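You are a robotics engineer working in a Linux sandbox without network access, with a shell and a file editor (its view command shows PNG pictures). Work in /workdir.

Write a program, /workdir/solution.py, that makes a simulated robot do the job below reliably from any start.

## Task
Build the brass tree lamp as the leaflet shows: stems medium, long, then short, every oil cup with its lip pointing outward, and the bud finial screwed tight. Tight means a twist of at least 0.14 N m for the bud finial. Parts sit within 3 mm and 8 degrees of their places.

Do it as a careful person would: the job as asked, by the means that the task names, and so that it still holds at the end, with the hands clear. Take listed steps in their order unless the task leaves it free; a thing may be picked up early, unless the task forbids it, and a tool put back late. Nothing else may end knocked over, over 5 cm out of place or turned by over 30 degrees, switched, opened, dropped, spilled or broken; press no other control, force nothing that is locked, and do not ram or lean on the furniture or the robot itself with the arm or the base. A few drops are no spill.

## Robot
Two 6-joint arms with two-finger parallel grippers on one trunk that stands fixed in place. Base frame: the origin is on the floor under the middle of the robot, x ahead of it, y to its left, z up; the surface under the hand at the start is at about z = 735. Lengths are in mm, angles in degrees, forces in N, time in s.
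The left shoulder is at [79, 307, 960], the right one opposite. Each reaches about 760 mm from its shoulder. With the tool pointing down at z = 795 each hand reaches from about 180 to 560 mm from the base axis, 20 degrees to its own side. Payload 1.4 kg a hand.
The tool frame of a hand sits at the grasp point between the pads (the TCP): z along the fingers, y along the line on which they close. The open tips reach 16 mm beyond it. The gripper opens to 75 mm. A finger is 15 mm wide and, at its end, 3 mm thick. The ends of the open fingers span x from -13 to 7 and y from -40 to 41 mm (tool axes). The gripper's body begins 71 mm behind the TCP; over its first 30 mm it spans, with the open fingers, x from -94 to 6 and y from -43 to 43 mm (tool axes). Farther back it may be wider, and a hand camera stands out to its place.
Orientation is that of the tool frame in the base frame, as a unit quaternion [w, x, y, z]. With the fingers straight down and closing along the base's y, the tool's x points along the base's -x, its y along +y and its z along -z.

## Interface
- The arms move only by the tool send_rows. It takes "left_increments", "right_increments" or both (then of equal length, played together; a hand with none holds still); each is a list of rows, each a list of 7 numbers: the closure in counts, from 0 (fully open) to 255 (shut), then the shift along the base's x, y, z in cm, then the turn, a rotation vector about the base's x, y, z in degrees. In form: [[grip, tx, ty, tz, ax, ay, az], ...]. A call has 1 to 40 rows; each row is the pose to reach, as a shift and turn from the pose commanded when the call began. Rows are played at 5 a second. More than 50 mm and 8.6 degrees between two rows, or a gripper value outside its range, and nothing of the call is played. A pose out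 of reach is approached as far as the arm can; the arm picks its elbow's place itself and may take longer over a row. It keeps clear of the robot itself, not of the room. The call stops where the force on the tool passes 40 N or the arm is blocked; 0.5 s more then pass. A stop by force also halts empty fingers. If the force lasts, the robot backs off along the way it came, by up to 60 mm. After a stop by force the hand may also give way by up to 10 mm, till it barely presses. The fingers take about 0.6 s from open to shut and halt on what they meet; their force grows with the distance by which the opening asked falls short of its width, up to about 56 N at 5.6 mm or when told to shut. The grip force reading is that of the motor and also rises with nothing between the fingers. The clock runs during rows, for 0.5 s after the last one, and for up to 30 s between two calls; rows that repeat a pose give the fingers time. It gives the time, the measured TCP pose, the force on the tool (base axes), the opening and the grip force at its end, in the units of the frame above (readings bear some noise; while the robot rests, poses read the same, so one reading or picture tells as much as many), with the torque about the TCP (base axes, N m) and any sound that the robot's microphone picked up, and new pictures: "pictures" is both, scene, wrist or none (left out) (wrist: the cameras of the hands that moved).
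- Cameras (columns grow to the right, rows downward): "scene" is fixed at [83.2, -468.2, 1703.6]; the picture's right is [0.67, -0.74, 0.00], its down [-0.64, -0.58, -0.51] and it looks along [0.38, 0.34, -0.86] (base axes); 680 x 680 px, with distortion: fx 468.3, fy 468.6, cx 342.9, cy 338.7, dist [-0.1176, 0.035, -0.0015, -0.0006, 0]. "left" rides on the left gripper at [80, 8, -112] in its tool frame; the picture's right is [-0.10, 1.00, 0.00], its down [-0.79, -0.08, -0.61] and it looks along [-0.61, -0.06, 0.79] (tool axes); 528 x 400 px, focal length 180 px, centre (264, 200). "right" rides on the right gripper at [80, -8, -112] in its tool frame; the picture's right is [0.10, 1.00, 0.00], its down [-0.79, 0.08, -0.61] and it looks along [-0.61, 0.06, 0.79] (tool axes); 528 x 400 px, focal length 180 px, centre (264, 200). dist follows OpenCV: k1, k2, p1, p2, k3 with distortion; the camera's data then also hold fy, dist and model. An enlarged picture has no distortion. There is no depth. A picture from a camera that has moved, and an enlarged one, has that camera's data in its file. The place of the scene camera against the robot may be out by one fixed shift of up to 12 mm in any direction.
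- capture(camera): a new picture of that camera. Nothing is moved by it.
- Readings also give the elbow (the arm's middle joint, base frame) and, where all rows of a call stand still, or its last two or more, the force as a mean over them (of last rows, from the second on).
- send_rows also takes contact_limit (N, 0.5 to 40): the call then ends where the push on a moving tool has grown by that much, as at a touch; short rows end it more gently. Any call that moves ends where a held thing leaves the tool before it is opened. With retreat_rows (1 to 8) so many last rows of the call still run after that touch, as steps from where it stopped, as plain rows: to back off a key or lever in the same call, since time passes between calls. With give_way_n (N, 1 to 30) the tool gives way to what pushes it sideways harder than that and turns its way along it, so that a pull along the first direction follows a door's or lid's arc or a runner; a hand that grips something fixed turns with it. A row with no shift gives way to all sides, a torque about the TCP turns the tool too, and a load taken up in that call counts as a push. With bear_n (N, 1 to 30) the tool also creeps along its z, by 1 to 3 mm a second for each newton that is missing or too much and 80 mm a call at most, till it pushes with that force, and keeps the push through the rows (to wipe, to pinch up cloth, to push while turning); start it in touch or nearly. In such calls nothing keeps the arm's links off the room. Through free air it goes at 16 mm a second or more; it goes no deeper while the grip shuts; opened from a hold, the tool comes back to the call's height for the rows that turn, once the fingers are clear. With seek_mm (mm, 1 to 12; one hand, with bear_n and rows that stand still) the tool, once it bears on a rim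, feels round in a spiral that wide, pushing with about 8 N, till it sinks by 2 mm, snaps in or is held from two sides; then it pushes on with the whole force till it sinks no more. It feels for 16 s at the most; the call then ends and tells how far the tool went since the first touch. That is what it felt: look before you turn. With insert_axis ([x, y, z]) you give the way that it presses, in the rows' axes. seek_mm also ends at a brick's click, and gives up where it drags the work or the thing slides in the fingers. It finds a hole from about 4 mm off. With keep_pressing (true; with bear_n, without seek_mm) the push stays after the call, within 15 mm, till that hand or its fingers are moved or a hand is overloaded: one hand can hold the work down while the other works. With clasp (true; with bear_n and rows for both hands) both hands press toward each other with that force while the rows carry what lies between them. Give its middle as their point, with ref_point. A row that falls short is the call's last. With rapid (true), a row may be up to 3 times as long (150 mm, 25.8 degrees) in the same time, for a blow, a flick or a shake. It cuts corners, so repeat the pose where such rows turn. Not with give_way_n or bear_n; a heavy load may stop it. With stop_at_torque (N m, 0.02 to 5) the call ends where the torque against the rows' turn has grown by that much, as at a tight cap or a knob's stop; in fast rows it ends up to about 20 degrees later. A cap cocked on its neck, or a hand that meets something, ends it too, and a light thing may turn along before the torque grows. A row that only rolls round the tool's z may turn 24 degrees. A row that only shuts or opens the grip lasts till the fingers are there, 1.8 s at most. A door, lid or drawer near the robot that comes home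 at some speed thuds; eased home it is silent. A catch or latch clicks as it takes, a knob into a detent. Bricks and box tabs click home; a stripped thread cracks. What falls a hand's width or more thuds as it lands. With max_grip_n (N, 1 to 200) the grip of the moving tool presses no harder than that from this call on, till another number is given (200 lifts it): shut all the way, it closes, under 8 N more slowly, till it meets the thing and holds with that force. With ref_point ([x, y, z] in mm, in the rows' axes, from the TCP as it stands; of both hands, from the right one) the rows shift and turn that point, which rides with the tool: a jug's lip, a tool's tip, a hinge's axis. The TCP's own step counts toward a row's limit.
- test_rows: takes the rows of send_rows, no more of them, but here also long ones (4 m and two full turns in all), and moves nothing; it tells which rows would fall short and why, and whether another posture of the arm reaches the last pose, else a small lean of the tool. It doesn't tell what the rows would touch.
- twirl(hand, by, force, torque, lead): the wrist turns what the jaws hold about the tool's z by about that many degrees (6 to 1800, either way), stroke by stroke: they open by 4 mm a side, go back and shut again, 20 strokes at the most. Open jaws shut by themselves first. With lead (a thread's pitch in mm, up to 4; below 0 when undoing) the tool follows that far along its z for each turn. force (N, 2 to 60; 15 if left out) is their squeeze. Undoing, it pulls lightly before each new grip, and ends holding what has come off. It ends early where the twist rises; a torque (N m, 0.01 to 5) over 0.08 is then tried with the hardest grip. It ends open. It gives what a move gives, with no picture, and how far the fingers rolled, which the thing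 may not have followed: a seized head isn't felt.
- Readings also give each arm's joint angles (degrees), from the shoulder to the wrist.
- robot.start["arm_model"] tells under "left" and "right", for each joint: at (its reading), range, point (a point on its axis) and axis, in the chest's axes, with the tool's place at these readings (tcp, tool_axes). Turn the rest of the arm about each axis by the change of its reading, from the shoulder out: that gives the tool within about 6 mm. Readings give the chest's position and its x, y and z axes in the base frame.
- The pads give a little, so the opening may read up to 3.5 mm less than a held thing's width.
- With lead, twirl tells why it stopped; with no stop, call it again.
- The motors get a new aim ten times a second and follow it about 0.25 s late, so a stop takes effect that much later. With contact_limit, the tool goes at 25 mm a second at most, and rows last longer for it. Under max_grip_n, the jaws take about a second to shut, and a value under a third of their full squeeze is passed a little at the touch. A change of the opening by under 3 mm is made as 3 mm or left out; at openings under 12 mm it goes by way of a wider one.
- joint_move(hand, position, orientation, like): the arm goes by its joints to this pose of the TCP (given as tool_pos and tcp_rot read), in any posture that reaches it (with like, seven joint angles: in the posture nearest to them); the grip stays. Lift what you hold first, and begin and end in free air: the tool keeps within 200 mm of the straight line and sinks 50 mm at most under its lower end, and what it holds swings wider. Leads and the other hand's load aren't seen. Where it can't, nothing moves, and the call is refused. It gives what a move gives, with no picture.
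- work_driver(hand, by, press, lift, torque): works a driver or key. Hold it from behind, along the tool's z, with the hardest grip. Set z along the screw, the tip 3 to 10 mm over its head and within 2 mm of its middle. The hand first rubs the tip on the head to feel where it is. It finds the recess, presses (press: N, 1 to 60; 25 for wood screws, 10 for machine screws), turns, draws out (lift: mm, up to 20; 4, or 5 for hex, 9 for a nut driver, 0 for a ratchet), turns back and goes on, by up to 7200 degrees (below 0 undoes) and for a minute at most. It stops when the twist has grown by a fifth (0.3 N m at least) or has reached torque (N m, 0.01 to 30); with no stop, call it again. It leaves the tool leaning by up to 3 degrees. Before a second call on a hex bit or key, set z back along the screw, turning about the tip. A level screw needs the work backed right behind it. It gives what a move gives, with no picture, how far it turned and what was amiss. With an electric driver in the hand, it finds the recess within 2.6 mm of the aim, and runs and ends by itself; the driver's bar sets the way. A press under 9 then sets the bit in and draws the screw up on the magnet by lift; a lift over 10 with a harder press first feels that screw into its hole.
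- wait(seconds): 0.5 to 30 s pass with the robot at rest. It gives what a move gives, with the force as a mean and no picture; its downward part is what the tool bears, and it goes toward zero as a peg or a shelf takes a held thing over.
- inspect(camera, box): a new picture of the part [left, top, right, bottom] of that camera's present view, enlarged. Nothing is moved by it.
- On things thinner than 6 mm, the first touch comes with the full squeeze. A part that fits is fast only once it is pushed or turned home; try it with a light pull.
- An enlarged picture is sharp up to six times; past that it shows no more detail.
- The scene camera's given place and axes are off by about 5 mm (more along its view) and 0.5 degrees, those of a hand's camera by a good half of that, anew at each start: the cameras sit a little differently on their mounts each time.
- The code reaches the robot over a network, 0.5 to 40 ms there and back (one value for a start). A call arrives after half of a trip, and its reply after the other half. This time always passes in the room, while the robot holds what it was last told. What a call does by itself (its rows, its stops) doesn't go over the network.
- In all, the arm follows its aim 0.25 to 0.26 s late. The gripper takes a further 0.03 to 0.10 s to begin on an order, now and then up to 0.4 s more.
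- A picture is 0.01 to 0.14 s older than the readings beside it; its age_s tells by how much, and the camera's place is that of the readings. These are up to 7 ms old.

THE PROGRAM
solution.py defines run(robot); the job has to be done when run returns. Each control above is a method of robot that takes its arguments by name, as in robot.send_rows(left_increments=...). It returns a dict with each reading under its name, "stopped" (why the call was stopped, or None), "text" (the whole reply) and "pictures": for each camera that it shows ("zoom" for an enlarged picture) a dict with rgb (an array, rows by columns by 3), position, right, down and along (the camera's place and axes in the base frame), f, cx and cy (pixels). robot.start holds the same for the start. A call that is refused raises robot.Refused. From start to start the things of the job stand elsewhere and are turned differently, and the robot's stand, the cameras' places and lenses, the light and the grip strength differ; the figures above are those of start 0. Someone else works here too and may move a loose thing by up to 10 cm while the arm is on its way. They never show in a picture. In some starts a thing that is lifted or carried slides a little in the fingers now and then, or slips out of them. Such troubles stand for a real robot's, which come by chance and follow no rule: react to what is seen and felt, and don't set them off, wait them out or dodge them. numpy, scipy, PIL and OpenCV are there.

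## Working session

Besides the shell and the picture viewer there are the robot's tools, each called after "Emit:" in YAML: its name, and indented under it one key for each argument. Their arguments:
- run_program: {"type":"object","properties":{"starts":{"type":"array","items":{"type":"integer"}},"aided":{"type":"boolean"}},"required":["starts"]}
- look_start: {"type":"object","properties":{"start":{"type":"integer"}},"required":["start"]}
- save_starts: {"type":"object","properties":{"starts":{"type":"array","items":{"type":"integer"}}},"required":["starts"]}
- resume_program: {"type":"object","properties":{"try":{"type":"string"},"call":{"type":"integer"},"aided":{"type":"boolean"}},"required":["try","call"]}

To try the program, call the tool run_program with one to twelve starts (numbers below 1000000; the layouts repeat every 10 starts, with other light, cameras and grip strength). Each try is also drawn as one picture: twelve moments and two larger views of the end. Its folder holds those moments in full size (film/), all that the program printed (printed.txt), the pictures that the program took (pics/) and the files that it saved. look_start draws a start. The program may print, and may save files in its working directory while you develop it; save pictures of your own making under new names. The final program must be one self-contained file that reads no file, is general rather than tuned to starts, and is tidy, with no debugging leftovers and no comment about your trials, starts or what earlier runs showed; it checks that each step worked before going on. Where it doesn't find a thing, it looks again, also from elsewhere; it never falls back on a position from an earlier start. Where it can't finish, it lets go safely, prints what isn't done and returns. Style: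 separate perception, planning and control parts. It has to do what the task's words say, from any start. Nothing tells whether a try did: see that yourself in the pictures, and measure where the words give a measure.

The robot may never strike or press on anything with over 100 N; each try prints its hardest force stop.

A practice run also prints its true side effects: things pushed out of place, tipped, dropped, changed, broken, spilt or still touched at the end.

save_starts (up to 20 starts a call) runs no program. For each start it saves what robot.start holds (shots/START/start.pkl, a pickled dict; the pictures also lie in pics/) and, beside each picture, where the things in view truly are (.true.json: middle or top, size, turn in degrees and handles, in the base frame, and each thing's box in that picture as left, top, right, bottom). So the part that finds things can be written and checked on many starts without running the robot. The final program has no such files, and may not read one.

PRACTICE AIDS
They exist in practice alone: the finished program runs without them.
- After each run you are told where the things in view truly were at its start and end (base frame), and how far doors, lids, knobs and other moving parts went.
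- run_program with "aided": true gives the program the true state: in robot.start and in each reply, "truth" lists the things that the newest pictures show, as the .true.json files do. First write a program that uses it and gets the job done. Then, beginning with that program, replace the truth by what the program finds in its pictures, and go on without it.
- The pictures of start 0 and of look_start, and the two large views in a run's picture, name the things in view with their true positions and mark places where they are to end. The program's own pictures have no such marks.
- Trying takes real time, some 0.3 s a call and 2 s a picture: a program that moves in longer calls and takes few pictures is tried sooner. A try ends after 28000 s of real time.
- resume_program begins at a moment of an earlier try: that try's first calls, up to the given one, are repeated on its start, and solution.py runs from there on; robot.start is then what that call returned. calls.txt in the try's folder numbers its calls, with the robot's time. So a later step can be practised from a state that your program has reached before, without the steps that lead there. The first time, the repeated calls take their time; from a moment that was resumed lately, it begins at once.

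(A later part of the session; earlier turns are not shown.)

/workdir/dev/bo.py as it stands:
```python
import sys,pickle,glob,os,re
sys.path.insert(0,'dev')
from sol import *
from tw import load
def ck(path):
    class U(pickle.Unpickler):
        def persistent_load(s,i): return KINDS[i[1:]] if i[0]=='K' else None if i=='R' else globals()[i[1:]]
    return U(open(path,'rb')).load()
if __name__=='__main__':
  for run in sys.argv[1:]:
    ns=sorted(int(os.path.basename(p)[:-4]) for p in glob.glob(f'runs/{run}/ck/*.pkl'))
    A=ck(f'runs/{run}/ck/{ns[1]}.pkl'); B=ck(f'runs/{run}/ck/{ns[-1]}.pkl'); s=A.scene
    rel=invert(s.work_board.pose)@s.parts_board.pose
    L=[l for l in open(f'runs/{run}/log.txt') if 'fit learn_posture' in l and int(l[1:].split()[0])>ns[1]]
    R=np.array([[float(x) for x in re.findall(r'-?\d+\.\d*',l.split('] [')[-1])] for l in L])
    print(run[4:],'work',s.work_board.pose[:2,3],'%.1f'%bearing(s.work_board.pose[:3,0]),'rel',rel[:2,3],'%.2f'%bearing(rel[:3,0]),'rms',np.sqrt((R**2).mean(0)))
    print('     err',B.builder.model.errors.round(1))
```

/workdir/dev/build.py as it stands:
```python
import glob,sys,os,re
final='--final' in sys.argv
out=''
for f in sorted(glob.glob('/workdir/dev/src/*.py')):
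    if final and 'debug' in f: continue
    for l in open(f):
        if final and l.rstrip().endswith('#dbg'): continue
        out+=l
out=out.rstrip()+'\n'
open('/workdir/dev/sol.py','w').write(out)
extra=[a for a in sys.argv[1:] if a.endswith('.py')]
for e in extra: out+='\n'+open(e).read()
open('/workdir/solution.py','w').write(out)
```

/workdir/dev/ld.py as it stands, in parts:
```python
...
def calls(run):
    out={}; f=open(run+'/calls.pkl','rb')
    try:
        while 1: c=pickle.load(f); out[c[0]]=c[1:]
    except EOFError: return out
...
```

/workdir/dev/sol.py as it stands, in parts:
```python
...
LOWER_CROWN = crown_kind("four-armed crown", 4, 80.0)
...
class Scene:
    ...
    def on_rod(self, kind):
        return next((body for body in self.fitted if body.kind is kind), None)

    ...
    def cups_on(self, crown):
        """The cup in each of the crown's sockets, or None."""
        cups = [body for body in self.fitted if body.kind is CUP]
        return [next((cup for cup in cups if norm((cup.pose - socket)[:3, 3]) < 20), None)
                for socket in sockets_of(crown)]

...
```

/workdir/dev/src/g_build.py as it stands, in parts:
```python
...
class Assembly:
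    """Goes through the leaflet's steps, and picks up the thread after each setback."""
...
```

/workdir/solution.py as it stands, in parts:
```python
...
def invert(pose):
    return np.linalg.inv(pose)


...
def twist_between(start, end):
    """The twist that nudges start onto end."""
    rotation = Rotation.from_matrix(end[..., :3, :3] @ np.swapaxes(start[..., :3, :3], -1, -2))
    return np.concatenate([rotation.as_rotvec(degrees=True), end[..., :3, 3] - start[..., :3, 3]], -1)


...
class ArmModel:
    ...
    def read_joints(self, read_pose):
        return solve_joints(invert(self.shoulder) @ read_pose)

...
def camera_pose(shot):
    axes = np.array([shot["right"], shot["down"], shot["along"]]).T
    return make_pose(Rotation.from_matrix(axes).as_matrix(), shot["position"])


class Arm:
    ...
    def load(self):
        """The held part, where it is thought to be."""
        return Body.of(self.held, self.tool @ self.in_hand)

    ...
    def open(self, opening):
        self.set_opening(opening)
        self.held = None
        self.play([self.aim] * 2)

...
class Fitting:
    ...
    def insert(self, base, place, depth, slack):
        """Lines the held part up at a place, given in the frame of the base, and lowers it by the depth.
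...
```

```bash
cd /workdir && cat > dev/x10.py <<'E'
_sl=Assembly.steps_left
def steps_left(self):
    return [] if self.scene.on_rod(LOWER_CROWN) is not None and None not in self.scene.cups_on(self.scene.on_rod(LOWER_CROWN)) else _sl(self)
Assembly.steps_left=steps_left
E
python3 dev/build.py dev/x10.py && cat dev/src/y_debug.py | head -70; grep -n "#dbg" dev/src/g_build.py | cut -c1-220
```

```text
import pickle, time, os, sys, traceback
np.set_printoptions(precision=2, suppress=True, linewidth=170)
NAMES={'medium lamp stem':MEDIUM,'long lamp stem':LONG,'short lamp stem':SHORT,'four-armed crown':LOWER_CROWN,'three-armed crown':UPPER_CROWN,'brass oil cup':CUP,'bud finial':FINIAL,'lamp foot':FOOT}
class D:
    calls=0; t=0; n=0; shots=[]; truth={}; on=False
def log(*a):
    if D.on: print('[%d %.0fs c%.0f]'%(D.calls,D.t,time.process_time()),*a,file=open('log.txt','a'),flush=True)
class Spy:
    def __init__(s,robot): s.r=robot; s.start=robot.start; s.Refused=robot.Refused; D.on=True; s.note(robot.start)
    def note(s,r):
        D.t=r.get('time',D.t)
        if r.get('truth'): D.truth=r['truth']
    def __getattr__(s,name):
        def call(**kw):
            r=getattr(s.r,name)(**kw); D.calls+=1; s.note(r)
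            if r.get('stopped'): log('STOPPED',r['stopped'])
            if name not in('capture','inspect'): pickle.dump((D.calls,name,kw,{k:v for k,v in r.items() if k not in('pictures',)}),open('calls.pkl','ab'))
            extra=[l for l in r['text'].split('\n') if not l.startswith(('time:','left_','right_','chest','stopped')) and 'joints allow' not in l]
            if extra and name=='send_rows' and any(extra): log('TEXT',' / '.join(extra)[:300])
            return r
        return call
def overlay(p,bodies,clutter=()):
    im=p.rgb.copy()
    for b in bodies:
        pts,uv,n=p.outline(b,p.mask([*clutter,*[o for o in bodies if o is not b and o.colour=='brass']]))
        if not len(pts): continue
        off,w=p.edge_offsets(b.colour,uv,n,3)
        for (u,v),o,ww in zip(uv,off,w): cv2.circle(im,(int(round(u)),int(round(v))),1 if p.focal>250 else 0,(255,0,255) if abs(o)<1.5 and ww>.3 else (255,0,0),-1)
    return im
def show(tag,p,bodies,clutter=()):
    if not D.on: return
    im=overlay(p,bodies,clutter); cv2.putText(im,'%d %s'%(D.calls,tag),(4,16),0,.5,(255,255,0),1)
    os.makedirs('dbg',exist_ok=True); D.n+=1; cv2.imwrite('dbg/%03d_%d_%s.jpg'%(D.n,D.calls,tag.split()[0]),im[...,::-1],[1,85])
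_fit=fit
def fit(pictures,bodies,reaches,clutter=()):
    e0=[p.eye.pose for p in pictures]; _fit(pictures,bodies,reaches,clutter)
    if not D.on: return
    who=sys._getframe(1).f_code.co_name
    if who=='track': who=sys._getframe(3).f_code.co_name
    if who not in('explain_blob','<genexpr>') and reaches[-1]<=3:
        for p,e in zip(pictures,e0): show(who+' '+' '.join('%.2f'%b.match for b in bodies),p,bodies,clutter)
        if who in('learn_posture','find_mount','find_foot','measure_board'): log('  fit',who,np.array([b.match for b in bodies]),*[twist_between(e,p.eye.pose) for p,e in zip(pictures,e0) if max(p.eye.spread)>0])
def describe(m,part):
    u=invert(m.grasp)[:3,2]; T=part.pose@m.grasp
    return '%s(%.0f,%.0f t%.0f) %s c%.0f a=%.0f%s wp=%.0f az=%.0f -> %s'%(part.kind.name,*part.middle[:2],tilt_of(part.pose),m.arm.side[0],m.cost,np.degrees(np.arctan2(-u[0],-u[2])),' END' if abs(u[1])>.9 else '',angle_between(T[:3,2],-UP),bearing(T[:3,1])-90,'goal' if m.stop is None else '(%.0f,%.0f t%.0f)'%(*m.stop[:2,3],tilt_of(m.stop)))
def show_now(shop,arm,tag):
    log(tag,'F',arm.reading('contact_force'),'M',arm.reading('moment'),'lag',arm.lag)
    show(tag,shop.picture(arm,ring(60,0,8)+arm.tool[:3,3]),shop.scene.lamp+shop.loads)

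_play=Arm.play
def play(self,rows,**o):
    c=self.commanded; r=_play(self,rows,**o); want=self.model.read_pose(np.asarray(rows)[-1])
    if D.on: print('[%d %.0fs]'%(D.calls,D.t),self.side[0],len(rows),'lag',twist_between(want,self.read_pose),'F',self.reading('contact_force'),'M',self.reading('moment'),'w %.1f'%self.opening,'q',self.joints.round(),o or '',r or '',file=open('moves.txt','a'))
    return r
Arm.play=play
KINDS={k.name:k for k in KIT+[FOOT]}
class Pk(pickle.Pickler):
    def persistent_id(s,o):
        if isinstance(o,Kind): return 'K'+o.name
        if isinstance(o,Spy): return 'R'
        if isinstance(o,type) and o.__name__ in globals() and globals()[o.__name__] is o and o.__module__==Body.__module__: return 'C'+o.__name__
    def reducer_override(s,o):
        if type(o).__module__==Body.__module__ and hasattr(o,'__dict__') and not isinstance(o,type) and not callable(o):
            return (object.__new__,(type(o),),{k:v for k,v in o.__dict__.items() if k!='reply'})
        return NotImplemented
def checkpoint(A,tag):
    log('==== CKPT',tag); os.makedirs('ck',exist_ok=True)
    try:
        with open('ck/%d.pkl'%D.calls,'wb') as f: Pk(f).dump(A)
    except Exception as e: log('ckpt failed',repr(e))
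15:        log('look', part.kind.name, '%.2f' % seen.match, twist_between(part.pose, seen.pose))  #dbg
27:        log('in hand', load.kind.name, '%.2f' % seen.match, twist_between(arm.in_hand, in_hand), 'width %.1f' % arm.opening)  #dbg
62:        log('gripped', kind.name, 'width %.1f of %.1f' % (arm.opening, move.width), twist_between(tool, arm.tool))  #dbg
93:        show_now(self.shop, arm, 'down')  #dbg
132:            log('MOVE', describe(move, move.part))  #dbg
185:            log('sight %.2f %.2f' % (load.match, seen.match), twist_between(builder.in_hand, invert(tool) @ load.pose))  #dbg
200:            log('line up', error, 'base', twist_between(base.pose, seen.pose))  #dbg
224:            log('inserted %.1f of %.1f' % (went, way))  #dbg
225:            show_now(self.shop, builder, 'entered')  #dbg
256:        show_now(self.shop, self.builder, 'seated')  #dbg
283:        log('crown back', back)  #dbg
300:            log('CHECK', part.kind.name, '%.2f %.2f' % (seen.match, under.match), twist_between(place, invert(under.pose) @ seen.pose), 'base', twist_between(base.pose, under.pose))  #dbg
357:        log('first stroke', forward, _)  #dbg
365:        log('finial seen %.2f %.2f' % (seen.match, under.match), (seen.pose - finial.pose)[:3, 3], 'gap %.1f' % (seen.pose[2, 3] - under.pose[2, 3] - SHORT.height))  #dbg
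392:        checkpoint(self.assembly, 'stroke')  #dbg
410:        log('stroke', first, last, stopped and 'STOP', builder.lag, builder.reading('moment'), 'felt', (pivot_of(start, builder.tool, self.axis) - self.axis)[:2], 'left %.1f' % self.way_left, 'w %.1f' % builder.openi
436:            log('  twist', self.builder.lag, self.builder.reading('moment'), 'w %.1f' % self.builder.opening, '%.2f' % twists[-1])  #dbg
478:        self.screwing.assembly = self  #dbg
506:                log('behind', part.kind.name, now, later)  #dbg
583:            checkpoint(self, description)  #dbg
600:        log('SETBACK', setback, '' if isinstance(setback, Setback) else 'CRASH ' + traceback.format_exc())  #dbg
606:    robot = Spy(robot)  #dbg
608:    assembly = resumed(robot, assembly)  #dbg
```

Emit:
run_program:
  starts: [131,141,138,118]
  aided: true

```text
start 131: the program ran to its end; ended at 500 s after 390 calls; force stops 0; side effects: none; picture: runs/030_start131/film.png
truly, at the start (base frame, mm): medium lamp stem middle [626.0, -260.0, 757.0], turned 176.0 degrees; four-armed crown middle [499.0, 242.0, 759.0], turned -90.0 degrees; brass oil cup middle [396.0, 462.0, 760.0], turned 60.0 degrees; brass oil cup middle [467.0, 468.0, 760.0], turned 100.0 degrees; brass oil cup middle [541.0, 463.0, 760.0], turned 110.0 degrees; brass oil cup middle [378.0, 207.0, 760.0], turned 30.0 degrees; long lamp stem middle [516.0, -315.0, 777.0], turned 2.0 degrees; three-armed crown middle [405.0, -378.0, 759.0], turned -77.0 degrees; brass oil cup middle [381.0, 315.0, 760.0], turned 158.0 degrees; brass oil cup middle [378.0, 381.0, 760.0], turned 0.0 degrees; brass oil cup middle [542.0, 374.0, 760.0], turned -30.0 degrees; short lamp stem middle [558.0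, -461.0, 751.0], turned -176.0 degrees; bud finial middle [588.0, -143.0, 760.0], turned -126.0 degrees; lamp foot middle [478.0, -160.0, 863.0], turned -90.0 degrees; lamp work board middle [488.0, -230.0, 747.0], turned -90.0 degrees; green school t-shirt middle [423.0, 661.0, 769.0], its own corners (two of the hem, then the upper outer ends) [[436.0, 628.0, 745.0], [440.0, 654.0, 740.0], [508.0, 719.0, 740.0], [321.0, 634.0, 740.0]], the middle of its top edge [405.0, 705.0, 741.0], 22% lying open
truly, at the end (base frame, mm): medium lamp stem middle [477.0, -160.0, 809.0], turned -166.0 degrees; four-armed crown middle [477.0, -160.0, 843.0], turned -178.0 degrees; brass oil cup middle [396.0, 462.0, 760.0], turned 60.0 degrees; brass oil cup middle [467.0, 468.0, 760.0], turned 100.0 degrees; brass oil cup middle [541.0, 463.0, 760.0], turned 110.0 degrees; brass oil cup middle [535.0, -98.0, 848.0], turned 48.0 degrees; long lamp stem middle [516.0, -315.0, 777.0], turned 2.0 degrees; three-armed crown middle [405.0, -378.0, 759.0], turned -77.0 degrees; brass oil cup middle [414.0, -101.0, 848.0], turned 137.0 degrees; brass oil cup middle [540.0, -217.0, 848.0], turned -45.0 degrees; brass oil cup middle [420.0, -223.0, 848.0], turned -133.0 degrees; short lamp stem middle [558.0, -461.0, 751.0], turned -176.0 degrees; bud finial middle [299.0, -545.0, 761.0], turned -103.0 degrees; lamp parts board middle [467.0, 332.0, 741.0], turned -90.0 degrees; leaflet middle [662.0, 307.0, 882.0], turned -90.0 degrees; lamp work board middle [488.0, -230.0, 747.0], turned -90.0 degrees
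Setback in fitting the four-armed crown: the four-armed crown needs another grasp
Setback in setting a cup on the four-armed crown: the oil cup is not under the hand
The lamp is built and the finial is tight.

start 141: the program ran to its end; ended at 561 s after 439 calls; force stops 0; side effects: none; picture: runs/030_start141/film.png
truly, at the start (base frame, mm): medium lamp stem middle [626.0, -260.0, 757.0], turned 176.0 degrees; four-armed crown middle [499.0, 242.0, 759.0], turned -90.0 degrees; brass oil cup middle [396.0, 462.0, 760.0], turned 60.0 degrees; brass oil cup middle [467.0, 468.0, 760.0], turned 100.0 degrees; brass oil cup middle [541.0, 463.0, 760.0], turned 110.0 degrees; brass oil cup middle [378.0, 207.0, 760.0], turned 30.0 degrees; long lamp stem middle [516.0, -315.0, 777.0], turned 2.0 degrees; three-armed crown middle [405.0, -378.0, 759.0], turned -77.0 degrees; brass oil cup middle [381.0, 315.0, 760.0], turned 158.0 degrees; brass oil cup middle [378.0, 381.0, 760.0], turned 0.0 degrees; brass oil cup middle [542.0, 374.0, 760.0], turned -30.0 degrees; short lamp stem middle [558.0, -461.0, 751.0], turned -176.0 degrees; bud finial middle [588.0, -143.0, 760.0], turned -126.0 degrees; lamp foot middle [478.0, -160.0, 863.0], turned -90.0 degrees; lamp work board middle [488.0, -230.0, 747.0], turned -90.0 degrees; green school t-shirt middle [423.0, 661.0, 769.0], its own corners (two of the hem, then the upper outer ends) [[436.0, 628.0, 745.0], [440.0, 654.0, 740.0], [508.0, 719.0, 740.0], [321.0, 634.0, 740.0]], the middle of its top edge [405.0, 705.0, 741.0], 22% lying open
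truly, at the end (base frame, mm): medium lamp stem middle [479.0, -160.0, 809.0], turned -174.0 degrees; four-armed crown middle [477.0, -160.0, 843.0], turned -88.0 degrees; brass oil cup middle [396.0, 462.0, 760.0], turned 60.0 degrees; brass oil cup middle [467.0, 468.0, 760.0], turned 100.0 degrees; brass oil cup middle [541.0, 463.0, 760.0], turned 110.0 degrees; brass oil cup middle [535.0, -98.0, 848.0], turned 47.0 degrees; long lamp stem middle [516.0, -315.0, 777.0], turned 2.0 degrees; three-armed crown middle [405.0, -378.0, 759.0], turned -77.0 degrees; brass oil cup middle [415.0, -101.0, 848.0], turned 137.0 degrees; brass oil cup middle [539.0, -218.0, 848.0], turned -46.0 degrees; brass oil cup middle [419.0, -224.0, 848.0], turned -133.0 degrees; short lamp stem middle [558.0, -461.0, 751.0], turned -176.0 degrees; bud finial middle [297.0, -547.0, 761.0], turned 33.0 degrees; lamp parts board middle [467.0, 332.0, 741.0], turned -90.0 degrees; leaflet middle [662.0, 307.0, 882.0], turned -90.0 degrees; lamp work board middle [488.0, -230.0, 747.0], turned -90.0 degrees
Setback in fitting the medium stem: the medium stem slipped out of the fingers
Setback in fitting the medium stem: a pose is out of reach
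Setback in fitting the four-armed crown: the four-armed crown needs another grasp
Setback in fitting the four-armed crown: the four-armed crown slipped out of the fingers
The lamp is built and the finial is tight.

start 138: the program ran to its end; ended at 559 s after 418 calls; force stops 0; side effects: none; picture: runs/030_start138/film.png
truly, at the start (base frame, mm): medium lamp stem middle [646.0, -233.0, 753.0], turned 91.0 degrees; four-armed crown middle [516.0, 241.0, 759.0], turned -87.0 degrees; brass oil cup middle [401.0, 456.0, 760.0], turned 63.0 degrees; brass oil cup middle [472.0, 465.0, 760.0], turned 103.0 degrees; brass oil cup middle [546.0, 463.0, 760.0], turned 113.0 degrees; brass oil cup middle [380.0, 192.0, 760.0], turned 157.0 degrees; long lamp stem middle [482.0, -424.0, 777.0], turned 86.0 degrees; three-armed crown middle [451.0, -323.0, 759.0], turned -180.0 degrees; brass oil cup middle [380.0, 330.0, 760.0], turned 51.0 degrees; brass oil cup middle [475.0, 374.0, 760.0], turned -107.0 degrees; brass oil cup middle [552.0, 375.0, 760.0], turned -27.0 degrees; short lamp stem middle [573.0, -390.0, 761.0], turned -90.0 degrees; bud finial middle [654.0, -175.0, 748.0], turned -111.0 degrees; lamp foot middle [478.0, -160.0, 863.0], turned -90.0 degrees; washing basket middle [420.0, 655.0, 780.0], turned 0.0 degrees; green school t-shirt middle [423.0, 661.0, 769.0], its own corners (two of the hem, then the upper outer ends) [[436.0, 628.0, 745.0], [440.0, 654.0, 740.0], [508.0, 719.0, 740.0], [321.0, 634.0, 740.0]], the middle of its top edge [405.0, 705.0, 741.0], 22% lying open
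truly, at the end (base frame, mm): medium lamp stem middle [477.0, -160.0, 809.0], turned 33.0 degrees; four-armed crown middle [477.0, -160.0, 843.0], turned -177.0 degrees; brass oil cup middle [401.0, 456.0, 760.0], turned 63.0 degrees; brass oil cup middle [472.0, 465.0, 760.0], turned 103.0 degrees; brass oil cup middle [546.0, 463.0, 760.0], turned 113.0 degrees; brass oil cup middle [534.0, -96.0, 848.0], turned 47.0 degrees; long lamp stem middle [482.0, -424.0, 777.0], turned 86.0 degrees; three-armed crown middle [451.0, -323.0, 759.0], turned -180.0 degrees; brass oil cup middle [540.0, -217.0, 848.0], turned -45.0 degrees; brass oil cup middle [419.0, -224.0, 848.0], turned -132.0 degrees; brass oil cup middle [413.0, -103.0, 848.0], turned 137.0 degrees; short lamp stem middle [573.0, -390.0, 761.0], turned -90.0 degrees; bud finial middle [363.0, -525.0, 761.0], turned -135.0 degrees; lamp parts board middle [480.0, 329.0, 741.0], turned -87.0 degrees; leaflet middle [668.0, 320.0, 882.0], turned -90.0 degrees; lamp work board middle [488.0, -230.0, 747.0], turned -90.0 degrees
Setback in fitting the four-armed crown: the four-armed crown needs another grasp
The lamp is built and the finial is tight.

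start 118: the program ran to its end; ended at 589 s after 430 calls; force stops 0; side effects: none; picture: runs/030_start118/film.png
truly, at the start (base frame, mm): medium lamp stem middle [646.0, -233.0, 753.0], turned 91.0 degrees; four-armed crown middle [516.0, 241.0, 759.0], turned -87.0 degrees; brass oil cup middle [401.0, 456.0, 760.0], turned 63.0 degrees; brass oil cup middle [472.0, 465.0, 760.0], turned 103.0 degrees; brass oil cup middle [546.0, 463.0, 760.0], turned 113.0 degrees; brass oil cup middle [380.0, 192.0, 760.0], turned 157.0 degrees; long lamp stem middle [482.0, -424.0, 777.0], turned 86.0 degrees; three-armed crown middle [451.0, -323.0, 759.0], turned -180.0 degrees; brass oil cup middle [380.0, 330.0, 760.0], turned 51.0 degrees; brass oil cup middle [475.0, 374.0, 760.0], turned -107.0 degrees; brass oil cup middle [552.0, 375.0, 760.0], turned -27.0 degrees; short lamp stem middle [573.0, -390.0, 761.0], turned -90.0 degrees; bud finial middle [654.0, -175.0, 748.0], turned -111.0 degrees; washing basket middle [420.0, 655.0, 780.0], turned 0.0 degrees; green school t-shirt middle [423.0, 661.0, 769.0], its own corners (two of the hem, then the upper outer ends) [[436.0, 628.0, 745.0], [440.0, 654.0, 740.0], [508.0, 719.0, 740.0], [321.0, 634.0, 740.0]], the middle of its top edge [405.0, 705.0, 741.0], 22% lying open; lamp parts board middle [480.0, 329.0, 741.0], turned -87.0 degrees
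truly, at the end (base frame, mm): medium lamp stem middle [477.0, -160.0, 809.0], turned -4.0 degrees; four-armed crown middle [477.0, -160.0, 843.0], turned -178.0 degrees; brass oil cup middle [401.0, 456.0, 760.0], turned 63.0 degrees; brass oil cup middle [472.0, 465.0, 760.0], turned 103.0 degrees; brass oil cup middle [546.0, 463.0, 760.0], turned 113.0 degrees; brass oil cup middle [535.0, -97.0, 848.0], turned 48.0 degrees; long lamp stem middle [482.0, -424.0, 777.0], turned 86.0 degrees; three-armed crown middle [451.0, -323.0, 759.0], turned -180.0 degrees; brass oil cup middle [540.0, -218.0, 848.0], turned -45.0 degrees; brass oil cup middle [418.0, -224.0, 848.0], turned -133.0 degrees; brass oil cup middle [415.0, -102.0, 848.0], turned 137.0 degrees; short lamp stem middle [573.0, -390.0, 761.0], turned -90.0 degrees; bud finial middle [363.0, -525.0, 761.0], turned -136.0 degrees; lamp parts board middle [480.0, 329.0, 741.0], turned -87.0 degrees; leaflet middle [668.0, 320.0, 882.0], turned -90.0 degrees; lamp work board middle [488.0, -230.0, 747.0], turned -90.0 degrees
Setback in fitting the four-armed crown: the four-armed crown needs another grasp
Setback in setting a cup on the four-armed crown: the oil cup is not under the hand
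The lamp is built and the finial is tight.
```

```bash
cd /workdir; for s in 131 141 138 118; do echo "== $s"; grep "line up\|inserted\|SETBACK" runs/030_start$s/log.txt | tail -18 | cut -c1-170; done; grep -n -B8 -A6 "out of reach" runs/030_start141/log.txt | cut -c1-200
```

```text
== 131
[165 227s c65] line up [ 0.47  0.28  0.41 -0.62  1.68  0.86] base [-0.01 -0.15 -0.01  1.4   1.73 -0.12]
[168 228s c65] line up [ 0.05  0.24  0.11 -0.48 -0.26  0.57] base [ 0.12 -0.16 -0.03  1.29  1.13  0.12]
[170 231s c65] inserted 22.6 of 23.5
[197 268s c69] line up [-0.54 -0.49  0.38  0.16  1.57 -5.05] base [-0.61 -0.4  -0.25 -0.35  0.36 -0.52]
[200 269s c69] line up [-0.43  0.12  0.31 -1.5   1.87 -1.84] base [-0.7  -0.33 -0.03 -1.03  2.4  -1.  ]
[203 270s c69] line up [-0.31  0.06 -0.1  -0.12  0.98 -0.51] base [-0.61 -0.3  -0.07 -1.16  2.41 -0.68]
[205 274s c69] inserted 13.6 of 14.1
[252 332s c75] line up [-0.59 -0.28 -0.75  1.31 -0.32 -4.28] base [-0.02 -0.19 -0.19 -0.58  1.3  -0.45]
[255 334s c75] line up [-0.08 -0.11 -0.35 -0.22  0.54 -3.2 ] base [ 0.01 -0.16 -0.16 -0.68  1.25 -0.69]
[257 337s c75] inserted 14.6 of 13.6
[303 395s c81] line up [-0.06 -0.14  0.25 -1.29 -0.46 -8.45] base [-0.1  -0.05  0.51 -1.07  0.39 -1.91]
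[306 397s c82] line up [-0.27 -0.51  0.29  0.42 -0.78 -0.5 ] base [-0.26 -0.33  0.66 -0.62  0.23 -1.83]
[308 399s c82] inserted 11.4 of 12.0
[320 410s c84] SETBACK the oil cup is not under the hand 
[373 484s c96] line up [ 0.23  0.58 -0.04  0.89  2.39 -7.59] base [ 0.41  0.64  0.04  0.62  2.66 -2.51]
[376 485s c97] line up [ 0.09  0.43 -0.16 -0.92  0.69 -0.26] base [ 0.65  0.56  0.2   0.7   2.78 -2.79]
[379 487s c97] line up [-0.04  0.48 -0.12 -0.88  0.67 -0.12] base [ 0.6   0.59  0.2   0.8   2.88 -2.83]
[381 489s c97] inserted 11.4 of 11.6
== 141
[228 302s c70] line up [-0.24 -0.01 -0.11  0.03  1.23 -2.19] base [-0.11  0.18  0.01  0.17  1.21 -0.13]
[231 303s c70] line up [ 0.14  0.05 -0.02 -0.73  0.36 -1.47] base [-0.19  0.11 -0.01  0.45  0.69 -0.84]
[233 307s c70] inserted 28.4 of 26.8
[260 345s c74] line up [-0.04 -0.02  0.61 -1.16 -0.63 -6.26] base [ 0.29  0.01  0.29 -1.29  1.02 -0.57]
[263 347s c74] line up [ 0.01 -0.02  0.34  0.55 -0.95  0.66] base [ 0.29  0.    0.21 -0.79  1.15 -0.62]
[266 348s c74] line up [-0.01  0.04  0.25  0.26 -1.04  0.65] base [ 0.27  0.02  0.13 -0.71  0.13 -0.55]
[268 351s c74] inserted 9.3 of 10.2
[315 410s c80] line up [-0.65 -0.56  0.09 -0.54  2.27 -4.83] base [-0.51 -0.08  0.19 -1.55  1.31 -0.16]
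[318 412s c80] line up [ 0.11 -0.19  0.22  0.1  -0.87 -0.15] base [-0.56 -0.16  0.11 -1.34  1.34 -0.71]
[320 414s c80] inserted 9.8 of 11.0
[367 476s c87] line up [ 0.04  0.33  0.49 -2.17  0.14 -6.25] base [ 0.16  0.02  0.4  -1.95  0.76 -1.52]
[370 477s c87] line up [ 0.11 -0.17  0.05  1.12  2.13  1.72] base [ 0.08 -0.14  0.46 -1.84  0.98 -0.99]
[373 478s c87] line up [ 0.1   0.1  -0.01 -0.39  0.9   1.07] base [ 0.09 -0.01  0.42 -2.09  1.17 -1.52]
[375 481s c87] inserted 10.8 of 11.1
[422 544s c92] line up [ 0.05  0.45  0.04  0.8   1.92 -8.5 ] base [ 0.49  0.4  -0.15  0.47  0.85 -1.39]
[425 546s c92] line up [ 0.02  0.37  0.02 -1.68  0.53 -0.93] base [ 0.54  0.36  0.09 -0.29  3.06 -1.74]
[428 547s c92] line up [ 0.05  0.19  0.01 -0.18  0.68  0.03] base [ 0.57  0.31  0.16 -0.17  2.91 -1.59]
[430 550s c92] inserted 12.9 of 12.1
== 138
[186 272s c63] line up [ 0.04  0.08 -0.32 -0.45  0.85 -1.45] base [-0.07  0.15 -0.17  0.88  1.85 -1.43]
[188 276s c63] inserted 25.0 of 24.7
[237 340s c70] line up [-1.1   1.25 -0.74  1.7   1.9  -5.72] base [-0.21 -0.35 -0.71  0.17  1.1  -0.77]
[240 342s c70] line up [-0.05  0.71  0.27 -1.56  0.51 -2.87] base [-0.22 -0.35 -0.63 -0.42  1.87 -1.56]
[243 343s c70] line up [ 0.1   0.32  0.28 -1.31  0.6  -2.94] base [-0.19 -0.42 -0.58 -0.19  1.65 -1.5 ]
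[246 345s c71] line up [ 0.23  0.26 -0.01 -0.18 -0.26 -2.52] base [-0.23 -0.22 -0.75 -0.49  1.83 -1.08]
[248 348s c71] inserted 14.6 of 13.7
[294 405s c76] line up [ 0.2  -0.72  1.    3.91  2.55 -5.34] base [-0.21  0.02  0.67  0.87  2.42 -1.21]
[297 407s c76] line up [-0.86  0.75 -1.2  -0.65  0.48 -0.17] base [-0.26 -0.08  0.58  0.82  2.35 -1.36]
[300 408s c77] line up [-0.16  0.33 -0.74 -1.11  0.17 -1.51] base [-0.29 -0.09  0.61  0.53  3.07 -1.26]
[302 411s c77] inserted 13.7 of 12.9
[349 473s c81] line up [ 0.08  0.15  0.15  1.87  1.27 -8.19] base [-0.08  0.16  0.16  1.78 -0.11 -1.71]
[352 475s c81] line up [ 0.06  0.    0.32 -0.69 -0.28 -0.77] base [-0.08  0.05  0.35  1.33  0.53 -1.88]
[354 478s c81] inserted 9.7 of 10.7
[401 542s c87] line up [ 0.31  0.66  0.55  1.66 -0.59 -9.12] base [ 0.48  0.39  0.25  1.15 -0.34 -2.72]
[404 543s c88] line up [ 0.23 -0.19  0.1  -1.31 -0.14  0.5 ] base [ 0.47  0.36  0.11  1.32 -0.28 -2.63]
[407 545s c88] line up [ 0.37 -0.23 -0.17 -0.72  0.57  1.13] base [ 0.52  0.25  0.12  1.54 -0.47 -2.23]
[409 547s c88] inserted 10.6 of 10.3
== 118
[182 279s c63] line up [-0.3  -0.39 -0.33  0.81  0.82 -6.25] base [-0.1  -0.    0.06  0.9   0.45 -0.73]
[185 280s c64] line up [ 0.15 -0.03 -0.13 -0.23  0.75  0.05] base [-0.11  0.01 -0.08  0.19  2.17 -0.96]
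[187 284s c64] inserted 25.7 of 24.9
[237 349s c70] line up [-0.13 -0.5  -0.25 -0.64  1.7  -7.69] base [-0.19 -0.66 -0.49 -1.08  1.   -0.96]
[240 351s c70] line up [ 0.11  0.09 -0.35 -0.39  1.41  0.88] base [-0.23 -0.5  -0.73 -1.64  2.11 -0.88]
[243 352s c71] line up [ 0.36 -0.05  0.33  0.16  0.54  1.21] base [-0.14 -0.51 -0.44 -1.51  1.74 -0.41]
[245 355s c71] inserted 10.6 of 10.8
[257 366s c73] SETBACK the oil cup is not under the hand 
[309 435s c86] line up [-0.16 -0.74 -0.41  1.91  2.12 -6.56] base [-0.15  0.27 -0.09 -0.66  2.43 -1.02]
[312 437s c87] line up [-0.32  0.18 -0.   -0.71  0.18 -0.69] base [-0.4   0.13 -0.23 -0.74  2.63 -0.96]
[314 440s c87] inserted 13.8 of 12.7
[361 502s c91] line up [ 0.09  0.13  0.05 -0.08  0.99 -6.87] base [ 0.23  0.05 -0.24  0.69 -0.55 -1.73]
[364 504s c91] line up [-0.01  0.11  0.18 -0.32  0.74 -1.38] base [ 0.2  -0.04 -0.12  0.06  0.34 -1.62]
[366 506s c91] inserted 12.3 of 12.4
[413 571s c97] line up [ 0.27  0.08  0.73 -0.95  0.58 -7.37] base [ 0.22  0.5   0.4  -0.85  0.66 -2.55]
[416 573s c98] line up [ 0.05  0.19  0.12 -1.29  1.03 -0.48] base [ 0.15  0.44  0.26 -1.15  1.32 -2.79]
[419 575s c98] line up [ 0.17 -0.06 -0.26 -0.22  1.08  0.59] base [ 0.19  0.34  0.21 -1.09  0.64 -2.34]
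[421 578s c98] inserted 10.9 of 10.9
86-[143 187s c61] sight 0.91 0.73 [-0.51  8.25 -0.1   0.95 -0.06 -3.28]
87-[143 187s c61] line up [-0.74 -8.32 -0.03  2.87  0.56 -0.13] base [ 0.19  0.11  0.06  0.73  1.26 -2.87]
88-[146 188s c62] sight 0.91 0.74 [-0.8   0.27  0.   -0.67  0.18  0.88]
89-[146 188s c62] line up [-0.13 -0.52 -0.   -0.91 -1.03 -0.47] base [ 0.17  0.05  0.02  1.06  1.63 -3.32]
90-[149 190s c62] sight 0.89 0.75 [-1.59  0.12 -0.3   0.31 -0.08 -0.44]
91-[149 190s c62] line up [-0.02 -0.46 -0.   -0.69 -0.54  2.05] base [ 0.22  0.11  0.02  0.22  1.56 -2.2 ]
92-[151 193s c62] inserted 20.0 of 22.7
93-[151 193s c62] entered F [-2.2 -1.4  0.9] M [-0.03  0.12  0.03] lag [-0.82  1.4  -0.05 -2.39  0.02 -5.19]
94:[152 193s c62] SETBACK a pose is out of reach 
95-[152 193s c62] ==== CKPT fitting the medium stem
96-[153 194s c62] TEXT heard: thud
97-[157 202s c62]   fit find_foot [0.92]
98-[159 204s c63] CHECK medium stem 0.87 0.96 [-0.18 -0.16 -0.34 -1.27 -0.59 -0.75] base [-0.02  0.46  0.17 -0.01 -0.25  0.38]
99-[159 204s c63] ==== CKPT fitting the four-armed crown
100-[159 204s c63] behind long stem 0.8283225528442253 0.8283225528442253
```

```bash
cd /workdir && cat > dev/lu.py <<'E'
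import sys,glob,json
sys.path.insert(0,'/workdir/dev')
from bo import *
def pics(run):
    L=[l.split() for l in open(f'runs/{run}/calls.txt')]
    shots=[int(l[0]) for l in L if l[3] in('inspect','capture')]
    fs=[f for f in sorted(glob.glob(f'runs/{run}/pics/*.png'),key=lambda f:int(f.split('/')[-1].split('_')[0])) if not f.split('/')[-1].startswith('000')]
    return dict(zip(shots,fs))
if __name__=='__main__':
  A=ck('runs/030_start131/ck/320.pkl'); b=A.builder
  for run,a in (('028_start131',362),('028_start131',409),('029_start141',388),('030_start131',372)):
    P=pics(run); print(run,a)
    for n in range(a,a+(18 if run[2]!='0' else 9),3):
        j=json.load(open(P[n][:-3]+'json')); T=camera_pose(j)@invert(b.read_mount)
        if n==a: T0=T
        print('  ',n,T[:3,3].round(1),twist_between(T0,T).round(1),b.model.read_joints(T).round())
E
python3 dev/lu.py; grep -n "def align_side_view" -A32 solution.py; grep -n "def image_shift" -A22 solution.py;  grep -n "def shoot" -A22 solution.py; grep -n "def shift_aim" -A14 solution.py
```

```text
028_start131 362
   362 [ 418.  -224.6  884.2] [0. 0. 0. 0. 0. 0.] [  9.  14. 112.  35. -15. -36.]
   365 [ 421.9 -221.9  874.7] [ 0.5  0.   0.2  3.9  2.7 -9.5] [  9.  15. 112.  33. -16. -36.]
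   368 [ 421.8 -222.1  874.7] [ 0.3  0.4  0.2  3.8  2.6 -9.5] [  9.  16. 112.  33. -16. -36.]
   371 [ 419.5 -223.7  877.1] [-0.4  1.2  0.1  1.5  1.  -7.1] [  9.  16. 111.  35. -15. -36.]
   374 [ 418.5 -225.   877.5] [-1.2  1.4 -0.   0.5 -0.3 -6.6] [  9.  16. 111.  35. -14. -36.]
   377 [ 417.1 -226.   879.7] [-1.9  1.5  0.  -0.9 -1.3 -4.5] [  9.  15. 110.  36. -14. -36.]
028_start131 409
   409 [ 418.2 -225.3  883.4] [0. 0. 0. 0. 0. 0.] [  9.  14. 112.  35. -16. -36.]
   412 [ 420.7 -223.2  874.3] [-0.1  0.3  0.5  2.5  2.1 -9.2] [  9.  15. 112.  33. -16. -36.]
   415 [ 419.7 -224.3  874.6] [-0.3  0.7  0.4  1.4  1.  -8.8] [  9.  16. 112.  34. -16. -36.]
   418 [ 417.3 -224.7  875.1] [-0.8  1.2  0.4 -0.9  0.6 -8.3] [  9.  15. 112.  35. -15. -36.]
   421 [ 415.9 -226.   877.5] [-1.5  1.6 -0.  -2.3 -0.8 -6. ] [  9.  15. 111.  36. -15. -36.]
   424 [ 415.4 -228.1  880.4] [-2.2  1.8 -0.5 -2.8 -2.8 -3. ] [  9.  15. 111.  37. -14. -36.]
029_start141 388
   388 [ 420.5 -222.   884.5] [0. 0. 0. 0. 0. 0.] [  9.  14. 111.  35. -16. -35.]
   391 [ 420.  -224.2  878.3] [-0.4  0.5 -0.1 -0.5 -2.3 -6.2] [  9.  15. 111.  34. -15. -35.]
   394 [ 418.7 -225.3  877.2] [-0.5  0.7  0.2 -1.8 -3.3 -7.3] [  9.  15. 112.  34. -15. -36.]
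   397 [ 419.6 -225.3  878.8] [-1.2  1.1  0.2 -0.9 -3.4 -5.6] [  9.  15. 111.  35. -15. -36.]
   400 [ 418.  -225.   878.2] [-1.4  1.4  0.6 -2.6 -3.  -6.3] [  9.  16. 111.  36. -15. -36.]
   403 [ 416.6 -225.3  877.8] [-2.1  1.5  0.6 -3.9 -3.3 -6.7] [  9.  15. 111.  36. -14. -36.]
030_start131 372
   372 [ 419.  -224.3  882.3] [0. 0. 0. 0. 0. 0.] [  9.  14. 112.  34. -16. -36.]
   375 [ 420.9 -223.1  874.6] [ 0.3  0.3  0.1  1.9  1.2 -7.7] [  9.  15. 112.  33. -16. -36.]
   378 [ 420.9 -223.1  874.5] [ 0.3  0.3  0.1  1.9  1.2 -7.8] [  9.  15. 112.  33. -16. -36.]
710:def align_side_view(picture, base, part, first_eye, clutter):
711-    """Shifts the camera of a second picture, and the part along the first one's line of sight, till both bodies fit."""
712-    ways, favour = ways_across(picture, 14)
713-    depths, ray = np.linspace(-1, 1, 17) * (4 if part.kind is CUP else 8), part.middle - first_eye.pose[:3, 3]
714-    slides = np.outer(depths, ray / norm(ray))
715-    scores = edge_scores(picture, part, (slides[:, None] + ways).reshape(-1, 3), [base, *clutter])
716-    scores = scores.reshape(len(depths), -1) * (1 - (depths[:, None] / 20) ** 2)
717-    scores = (scores + edge_scores(picture, base, ways, [part, *clutter])) * favour
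718-    slide, way = np.unravel_index(np.argmax(scores), scores.shape)
719-    picture.eye.pose, part.pose = shift(-ways[way]) @ picture.eye.pose, shift(slides[slide]) @ part.pose
720-
721-
722-def best_turn(pictures, body, clutter=(), most=180.0):
723-    """The turn about its own axis that best lays the lip or the arms of a part on brass, and a wick on white."""
724-    angles = wrap(np.arange(0, 360 / body.kind.folds, 3.0), 360 / body.kind.folds)
725-    angles = angles[np.abs(angles) <= most]
726-    poses = body.pose @ turn("z", angles)
727-    score = -np.abs(angles) / 2000
728-
729-    def evidence(picture, colour, points, hiding):
730-        pixels = picture.project(apply(poses, points))[0]
731-        seen = picture.shows(apply(poses, points).reshape(-1, 3)).reshape(len(angles), -1)
732-        seen &= picture.sample(picture.mask(hiding), pixels) == 0
733-        return ((picture.sample(picture.map(colour), pixels) - 0.3) * seen).mean(1)
734-
735-    for picture in pictures:
736-        extras = body.kind.extra_clusters.reshape(-1, 3)[::3]
737-        score += evidence(picture, "brass", extras, [Body(body.kind.core, body.pose), *clutter])
738-        if body.kind is CUP and looks_into(picture, body):
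739-            middle, left, right = (evidence(picture, "white", WICK_LINE + [0, y, 0], []) for y in (0, 3.8, -3.8))
740-            score += middle - np.maximum(left, right)
741-    return turn("z", angles[np.argmax(score)])
742-
704:def image_shift(picture, body, radius, clutter=()):
705-    """The shift across the view, up to radius mm, that best lays the body's outline on the picture's edges."""
706-    ways, favour = ways_across(picture, radius)
707-    return ways[np.argmax(edge_scores(picture, body, ways, clutter) * favour)]
708-
709-
710-def align_side_view(picture, base, part, first_eye, clutter):
711-    """Shifts the camera of a second picture, and the part along the first one's line of sight, till both bodies fit."""
712-    ways, favour = ways_across(picture, 14)
713-    depths, ray = np.linspace(-1, 1, 17) * (4 if part.kind is CUP else 8), part.middle - first_eye.pose[:3, 3]
714-    slides = np.outer(depths, ray / norm(ray))
715-    scores = edge_scores(picture, part, (slides[:, None] + ways).reshape(-1, 3), [base, *clutter])
716-    scores = scores.reshape(len(depths), -1) * (1 - (depths[:, None] / 20) ** 2)
717-    scores = (scores + edge_scores(picture, base, ways, [part, *clutter])) * favour
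718-    slide, way = np.unravel_index(np.argmax(scores), scores.shape)
719-    picture.eye.pose, part.pose = shift(-ways[way]) @ picture.eye.pose, shift(slides[slide]) @ part.pose
720-
721-
722-def best_turn(pictures, body, clutter=(), most=180.0):
723-    """The turn about its own axis that best lays the lip or the arms of a part on brass, and a wick on white."""
724-    angles = wrap(np.arange(0, 360 / body.kind.folds, 3.0), 360 / body.kind.folds)
725-    angles = angles[np.abs(angles) <= most]
726-    poses = body.pose @ turn("z", angles)
1705:    def shoot(self, window=None):
1706-        """A picture of the whole view or of a window in it, as (rgb, focal length, centre, joints)."""
1707-        if window is None:
1708-            shot = self.robot.capture(camera=self.side)["pictures"][self.side]
1709-        else:
1710-            shot = self.robot.inspect(camera=self.side, box=[int(edge) for edge in window])["pictures"]["zoom"]
1711-        joints = self.model.read_joints(camera_pose(shot) @ invert(self.read_mount))
1712-        return np.asarray(shot["rgb"]), shot["f"], (shot["cx"] - 0.5, shot["cy"] - 0.5), joints
1713-
1714-
1715-# ======================================================================================
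1716-# The job: looking, handling and building
1717-# ======================================================================================
1718-
1719-VIEW_SIZE, VIEW_FOCAL = np.array([528, 400]), 180.0
1720-CARRY_SQUEEZE = 25.0
1721-SCREW_SQUEEZE = 45.0
1722-SCREW_OPENING = 44.0
1723-SEATING_TORQUE = 0.15
1724-AIMED_TWIST, LEAST_TWIST = 0.30, 0.21
1725-MOST_STROKES = 40
1726-MOST_TRIES = 20
1727-TRAVEL_FLOOR = 800.0
1671:    def shift_aim(self, twist, speed):
1672-        return self.aim_at(nudge(self.model.tool(self.aim), twist), speed)
1673-
1674-    def push(self, way, speed):
1675-        """Moves the aim along a way; gives how far the tool came along it."""
1676-        start = self.tool
1677-        self.shift_aim(np.r_[0, 0, 0, way], speed)
1678-        return (self.tool - start)[:3, 3] @ way / norm(way)
1679-
1680-    def swing(self, point, angle, sink=0.0, **options):
1681-        """Turns the aim about the upright line through the point, and lowers it on the way."""
1682-        shares = np.linspace(0, 1, int(abs(angle) / 3) + 2)
1683-        tools = shift(0.0, 0.0, -sink * shares) @ turn_about(point, angle * shares) @ self.model.tool(self.aim)
1684-        return self._move_through(self.model.joints_for(tools), 90.0, **options)
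1685-
```

```bash
cd /workdir && sed -n 1558,1604p dev/final_v2.py; sed -n 2010,2045p dev/final_v2.py; grep -n "^IN_HAND_SPREAD" dev/final_v2.py; sed -n 600,703p dev/final_v2.py
```

```text
    def __init__(self, robot, side):
        self.robot, self.side, self.reply = robot, side, robot.start
        self.commanded = self.read_pose
        self.read_mount = invert(self.commanded) @ camera_pose(robot.start["pictures"][side])
        shoulder = np.r_[robot.start["arm_model"][side]["point"][0][:2], robot.start["chest position"][2]]
        self.model = ArmModel(shoulder, self.read_mount)
        self.closure, self.squeeze = 0.0, 200.0
        self.held = self.in_hand = self.taken_from = None

    def reading(self, name):
        return np.asarray(self.reply[f"{self.side}_{name}"], float)

    @property
    def read_pose(self):
        return make_pose(Rotation.from_quat(np.roll(self.reading("tcp_rot"), -1)).as_matrix(), self.reading("tool_pos"))

    @property
    def joints(self):
        return self.model.read_joints(self.read_pose)

    @property
    def aim(self):
        return self.model.read_joints(self.commanded)

    @property
    def tool(self):
        return self.model.tool(self.joints)

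    @property
    def opening(self):
        return float(self.reading("gripper_width"))

    @property
    def load(self):
        """The held part, where it is thought to be."""
        return Body.of(self.held, self.tool @ self.in_hand)

    def shells(self, joints):
        shells = self.model.shells(joints, self.opening)
        return shells + [(shells[0][0] @ self.in_hand, self.held.shell)] if self.held else shells

    @property
    def lag(self):
        """The twist from the aim to the tool. The joints are soft, so it tells of loads and touches."""
        return twist_between(self.commanded, self.read_pose)

class Handling:
    """Takes loose parts and sets them down."""

    def __init__(self, shop):
        self.shop, self.scene = shop, shop.scene

    def sees(self, arm, part, radius, least_match=0.55):
        """Measures a loose part from where the arm is; tells whether it lies within the radius.

        One view tells little of its tilt, so that stays nearly as it was.
        """
        picture = self.shop.picture(arm, np.vstack([part.points + way for way in ring(radius, 0, 4)]))
        spread = resting_spread(part.pose, 1.5, 1.2 if part.kind is CUP else 3.0)
        seen = measured(picture, self.scene.settled(part), radius, spread, self.shop.brass(part), 180 * (radius > 8))
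        if seen.match > least_match:
            part.pose = seen.pose
        return seen.match > least_match

    def look_in_hand(self, arm):
        """Measures how the held part sits in the fingers."""
        load = arm.load
        picture = self.shop.picture(arm, np.vstack([load.points, load.points - 8 * UP]))
        load.pose = picture.eye.pose @ invert(arm.model.mount) @ arm.in_hand
        seen = measured(picture, load, 10, IN_HAND_SPREAD, self.shop.brass(), 15 * (load.kind is CUP))
        in_hand = arm.model.mount @ invert(picture.eye.pose) @ seen.pose
        if seen.match > 0.45:
            arm.in_hand = in_hand

    def above_ground(self, tool, opening):
        """The tool pose, lifted a little if its fingertips would graze the table or a board."""
        tips = np.vstack([apply(tool @ finger, np.vstack(FINGER_SECTIONS[:2])) for finger in finger_poses(opening)])
        return shift(0, 0, np.clip(max(self.scene.support(tip) + 2 - tip[2] for tip in tips), 0, 4)) @ tool

    def take(self, move):
        """Takes a loose part and lifts it."""
        arm, part, shop = move.arm, move.part, self.shop
1727:IN_HAND_SPREAD = (3, 3, 3, 1.5, 1.5, 1.5)


def edge_sources(picture, body, clutter):
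    """The things whose outlines show for a body, each with the mask of where they do not.

    An upright cup shows its lit rim as well, and from near by its dark mouth and its wick, whatever is behind it.
    Low down, it does not show its wall where that mirrors the ground.
    """
    if body.kind is not CUP or tilt_of(body.pose) > 25 or not looks_into(picture, body):
        return [(body, clutter)]
    rim, mouth, floor, wick = (Body(pieces, body.pose, colour=colour) for pieces, colour
                               in ((CUP_TOP, "rim"), (CUP_MOUTH, "mouth"), (CUP_FLOOR, None), (WICK, "white")))
    inside = cv2.erode(picture.mask([body]), np.ones((3, 3), np.uint8))
    mirroring = inside & (1 - picture.mask([rim])) & (picture.map("brass") < 0.4) & (body.pose[2, 3] < BOARD_Z + 8)
    wall = body, clutter | cv2.dilate(mirroring, np.ones((9, 9), np.uint8))
    if picture.pixels_per_mm(body.middle) < 2:
        return [wall, (rim, clutter | (1 - inside))]
    return [wall, (rim, 1 - inside), (mouth, picture.mask([floor, wick])), (wick, 1 - inside)]


def edge_equations(picture, body, clutter, reach):
    """Measured edge offsets of a body, and how they change with twists of body and camera, and with its girth."""
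    points, pixels, normals = picture.outline(body, clutter)
    if len(points) == 0:
        return None
    offsets, clarity = picture.edge_offsets(body.colour, pixels, normals, reach)
    depths = picture.local(points)[:, 2:]
    rate = np.c_[picture.focal * normals, -((pixels - picture.centre) * normals).sum(1)] / depths
    rate = rate @ picture.eye.pose[:3, :3].T
    rates = [np.c_[np.radians(np.cross(points - item.pose[:3, 3], rate)), rate] for item in (body, picture.eye)]
    return offsets, clarity, rates[0], -rates[1], picture.focal / depths[:, 0]


def fit(pictures, bodies, reaches, clutter=()):
    """Moves the bodies and cameras, within their spreads, till the outlines lie on the edges.

    reaches: how far to look for edges in each round, in pixels. Each body's match becomes
    the share of its visible outline that then lies on an edge. Brass mirrors what is round it,
    so in each picture it may look a little thinner or stouter than it is.
    """
    items = list(dict.fromkeys([*bodies, *(picture.eye for picture in pictures)]))
    slots = {item: slice(6 * i, 6 * i + 6) for i, item in enumerate(items)}
    priors = [item.pose for item in items]
    pairs = list(itertools.product(pictures, enumerate(bodies)))
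    girth_doubts = [GIRTH_DOUBT * (body.colour == "brass") for _, (_, body) in pairs]
    stiffness = np.maximum(np.concatenate([item.spread for item in items] + [girth_doubts]), 1e-3) ** -2.0
    still = {picture: picture.mask(clutter) for picture in pictures}
    for body in bodies:
        body.match = 0.0
    for reach in reaches:
        blocks = []
        for girth, (picture, (index, body)) in enumerate(pairs, 6 * len(items)):
            others = [other for other in bodies if other is not body and other.colour == "brass"]
            for source, hidden in edge_sources(picture, body, still[picture] | picture.mask(others)):
                found = edge_equations(picture, source, hidden, reach)
                if found is not None:
                    rates = np.zeros((len(found[0]), len(stiffness)))
                    rates[:, slots[body]], rates[:, slots[picture.eye]] = found[2:4]
                    rates[:, girth] = found[4] * (source is body)
                    blocks.append((*found[:2], rates, np.full(len(rates), index)))
        if not blocks:
            return
        offsets, clarity, rates, owners = (np.concatenate(column) for column in zip(*blocks))
        drift = np.concatenate([twist_between(prior, item.pose) for prior, item in zip(priors, items)])
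        drift = np.r_[drift, np.zeros(len(pairs))]
        scale, change = max(0.7, reach / 4), np.zeros(len(stiffness))
        for _ in range(5):
            weights = clarity / (scale ** 2 + (offsets - rates @ change) ** 2) / 4
            information = rates.T @ (rates * weights[:, None]) + np.diag(stiffness)
            change = np.linalg.solve(information, rates.T @ (weights * offsets) - stiffness * drift)
        for item in items:
            item.pose = nudge(item.pose, change[slots[item]])
    on_edge = (clarity > 0.3) * np.clip(2.2 - np.abs(offsets - rates @ change), 0, 1)
    covariance = np.linalg.inv(information)
    for item in items:
        item.covariance = covariance[slots[item], slots[item]]
    for index, body in enumerate(bodies):
        body.match = on_edge[owners == index].sum() / (np.count_nonzero(owners == index) + 5)


def edge_scores(picture, body, ways, clutter=()):
    """How well the body's outline lies on the picture's edges after each of the shifts."""
    outlines = [(source.colour, *picture.outline(source, hidden))
                for source, hidden in edge_sources(picture, body, picture.mask(clutter))]
    points = np.vstack([outline[1] for outline in outlines])
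    if len(points) < 10:
        return np.ones(len(ways))
    shifts = picture.project(points.mean(0) + ways)[0] - picture.project(points.mean(0))[0]
    step, every, scores = max(1.0, np.abs(shifts).max() / 25), len(points) // 150 + 1, 0
    for colour, _, pixels, normals in (outline for outline in outlines if len(outline[1])):
        image = cv2.GaussianBlur(picture.map(colour), (0, 0), step * 0.6)
        inner, outer = (picture.sample(image, shifts[:, None] + (pixels + side * step * normals)[::every])
                        for side in (-1, 1))
        scores = scores + (inner - outer).clip(-0.6, 0.6).sum(1)
    return scores


def ways_across(picture, radius, count=41):
    """Shifts across the view, up to radius mm, and how much each is favoured."""
    steps = np.linspace(-radius, radius, count)
    ways = box(steps, steps, [0]) @ picture.eye.pose[:3, :3].T
    return ways, 1 - 0.25 * (norm(ways) / radius) ** 2
```

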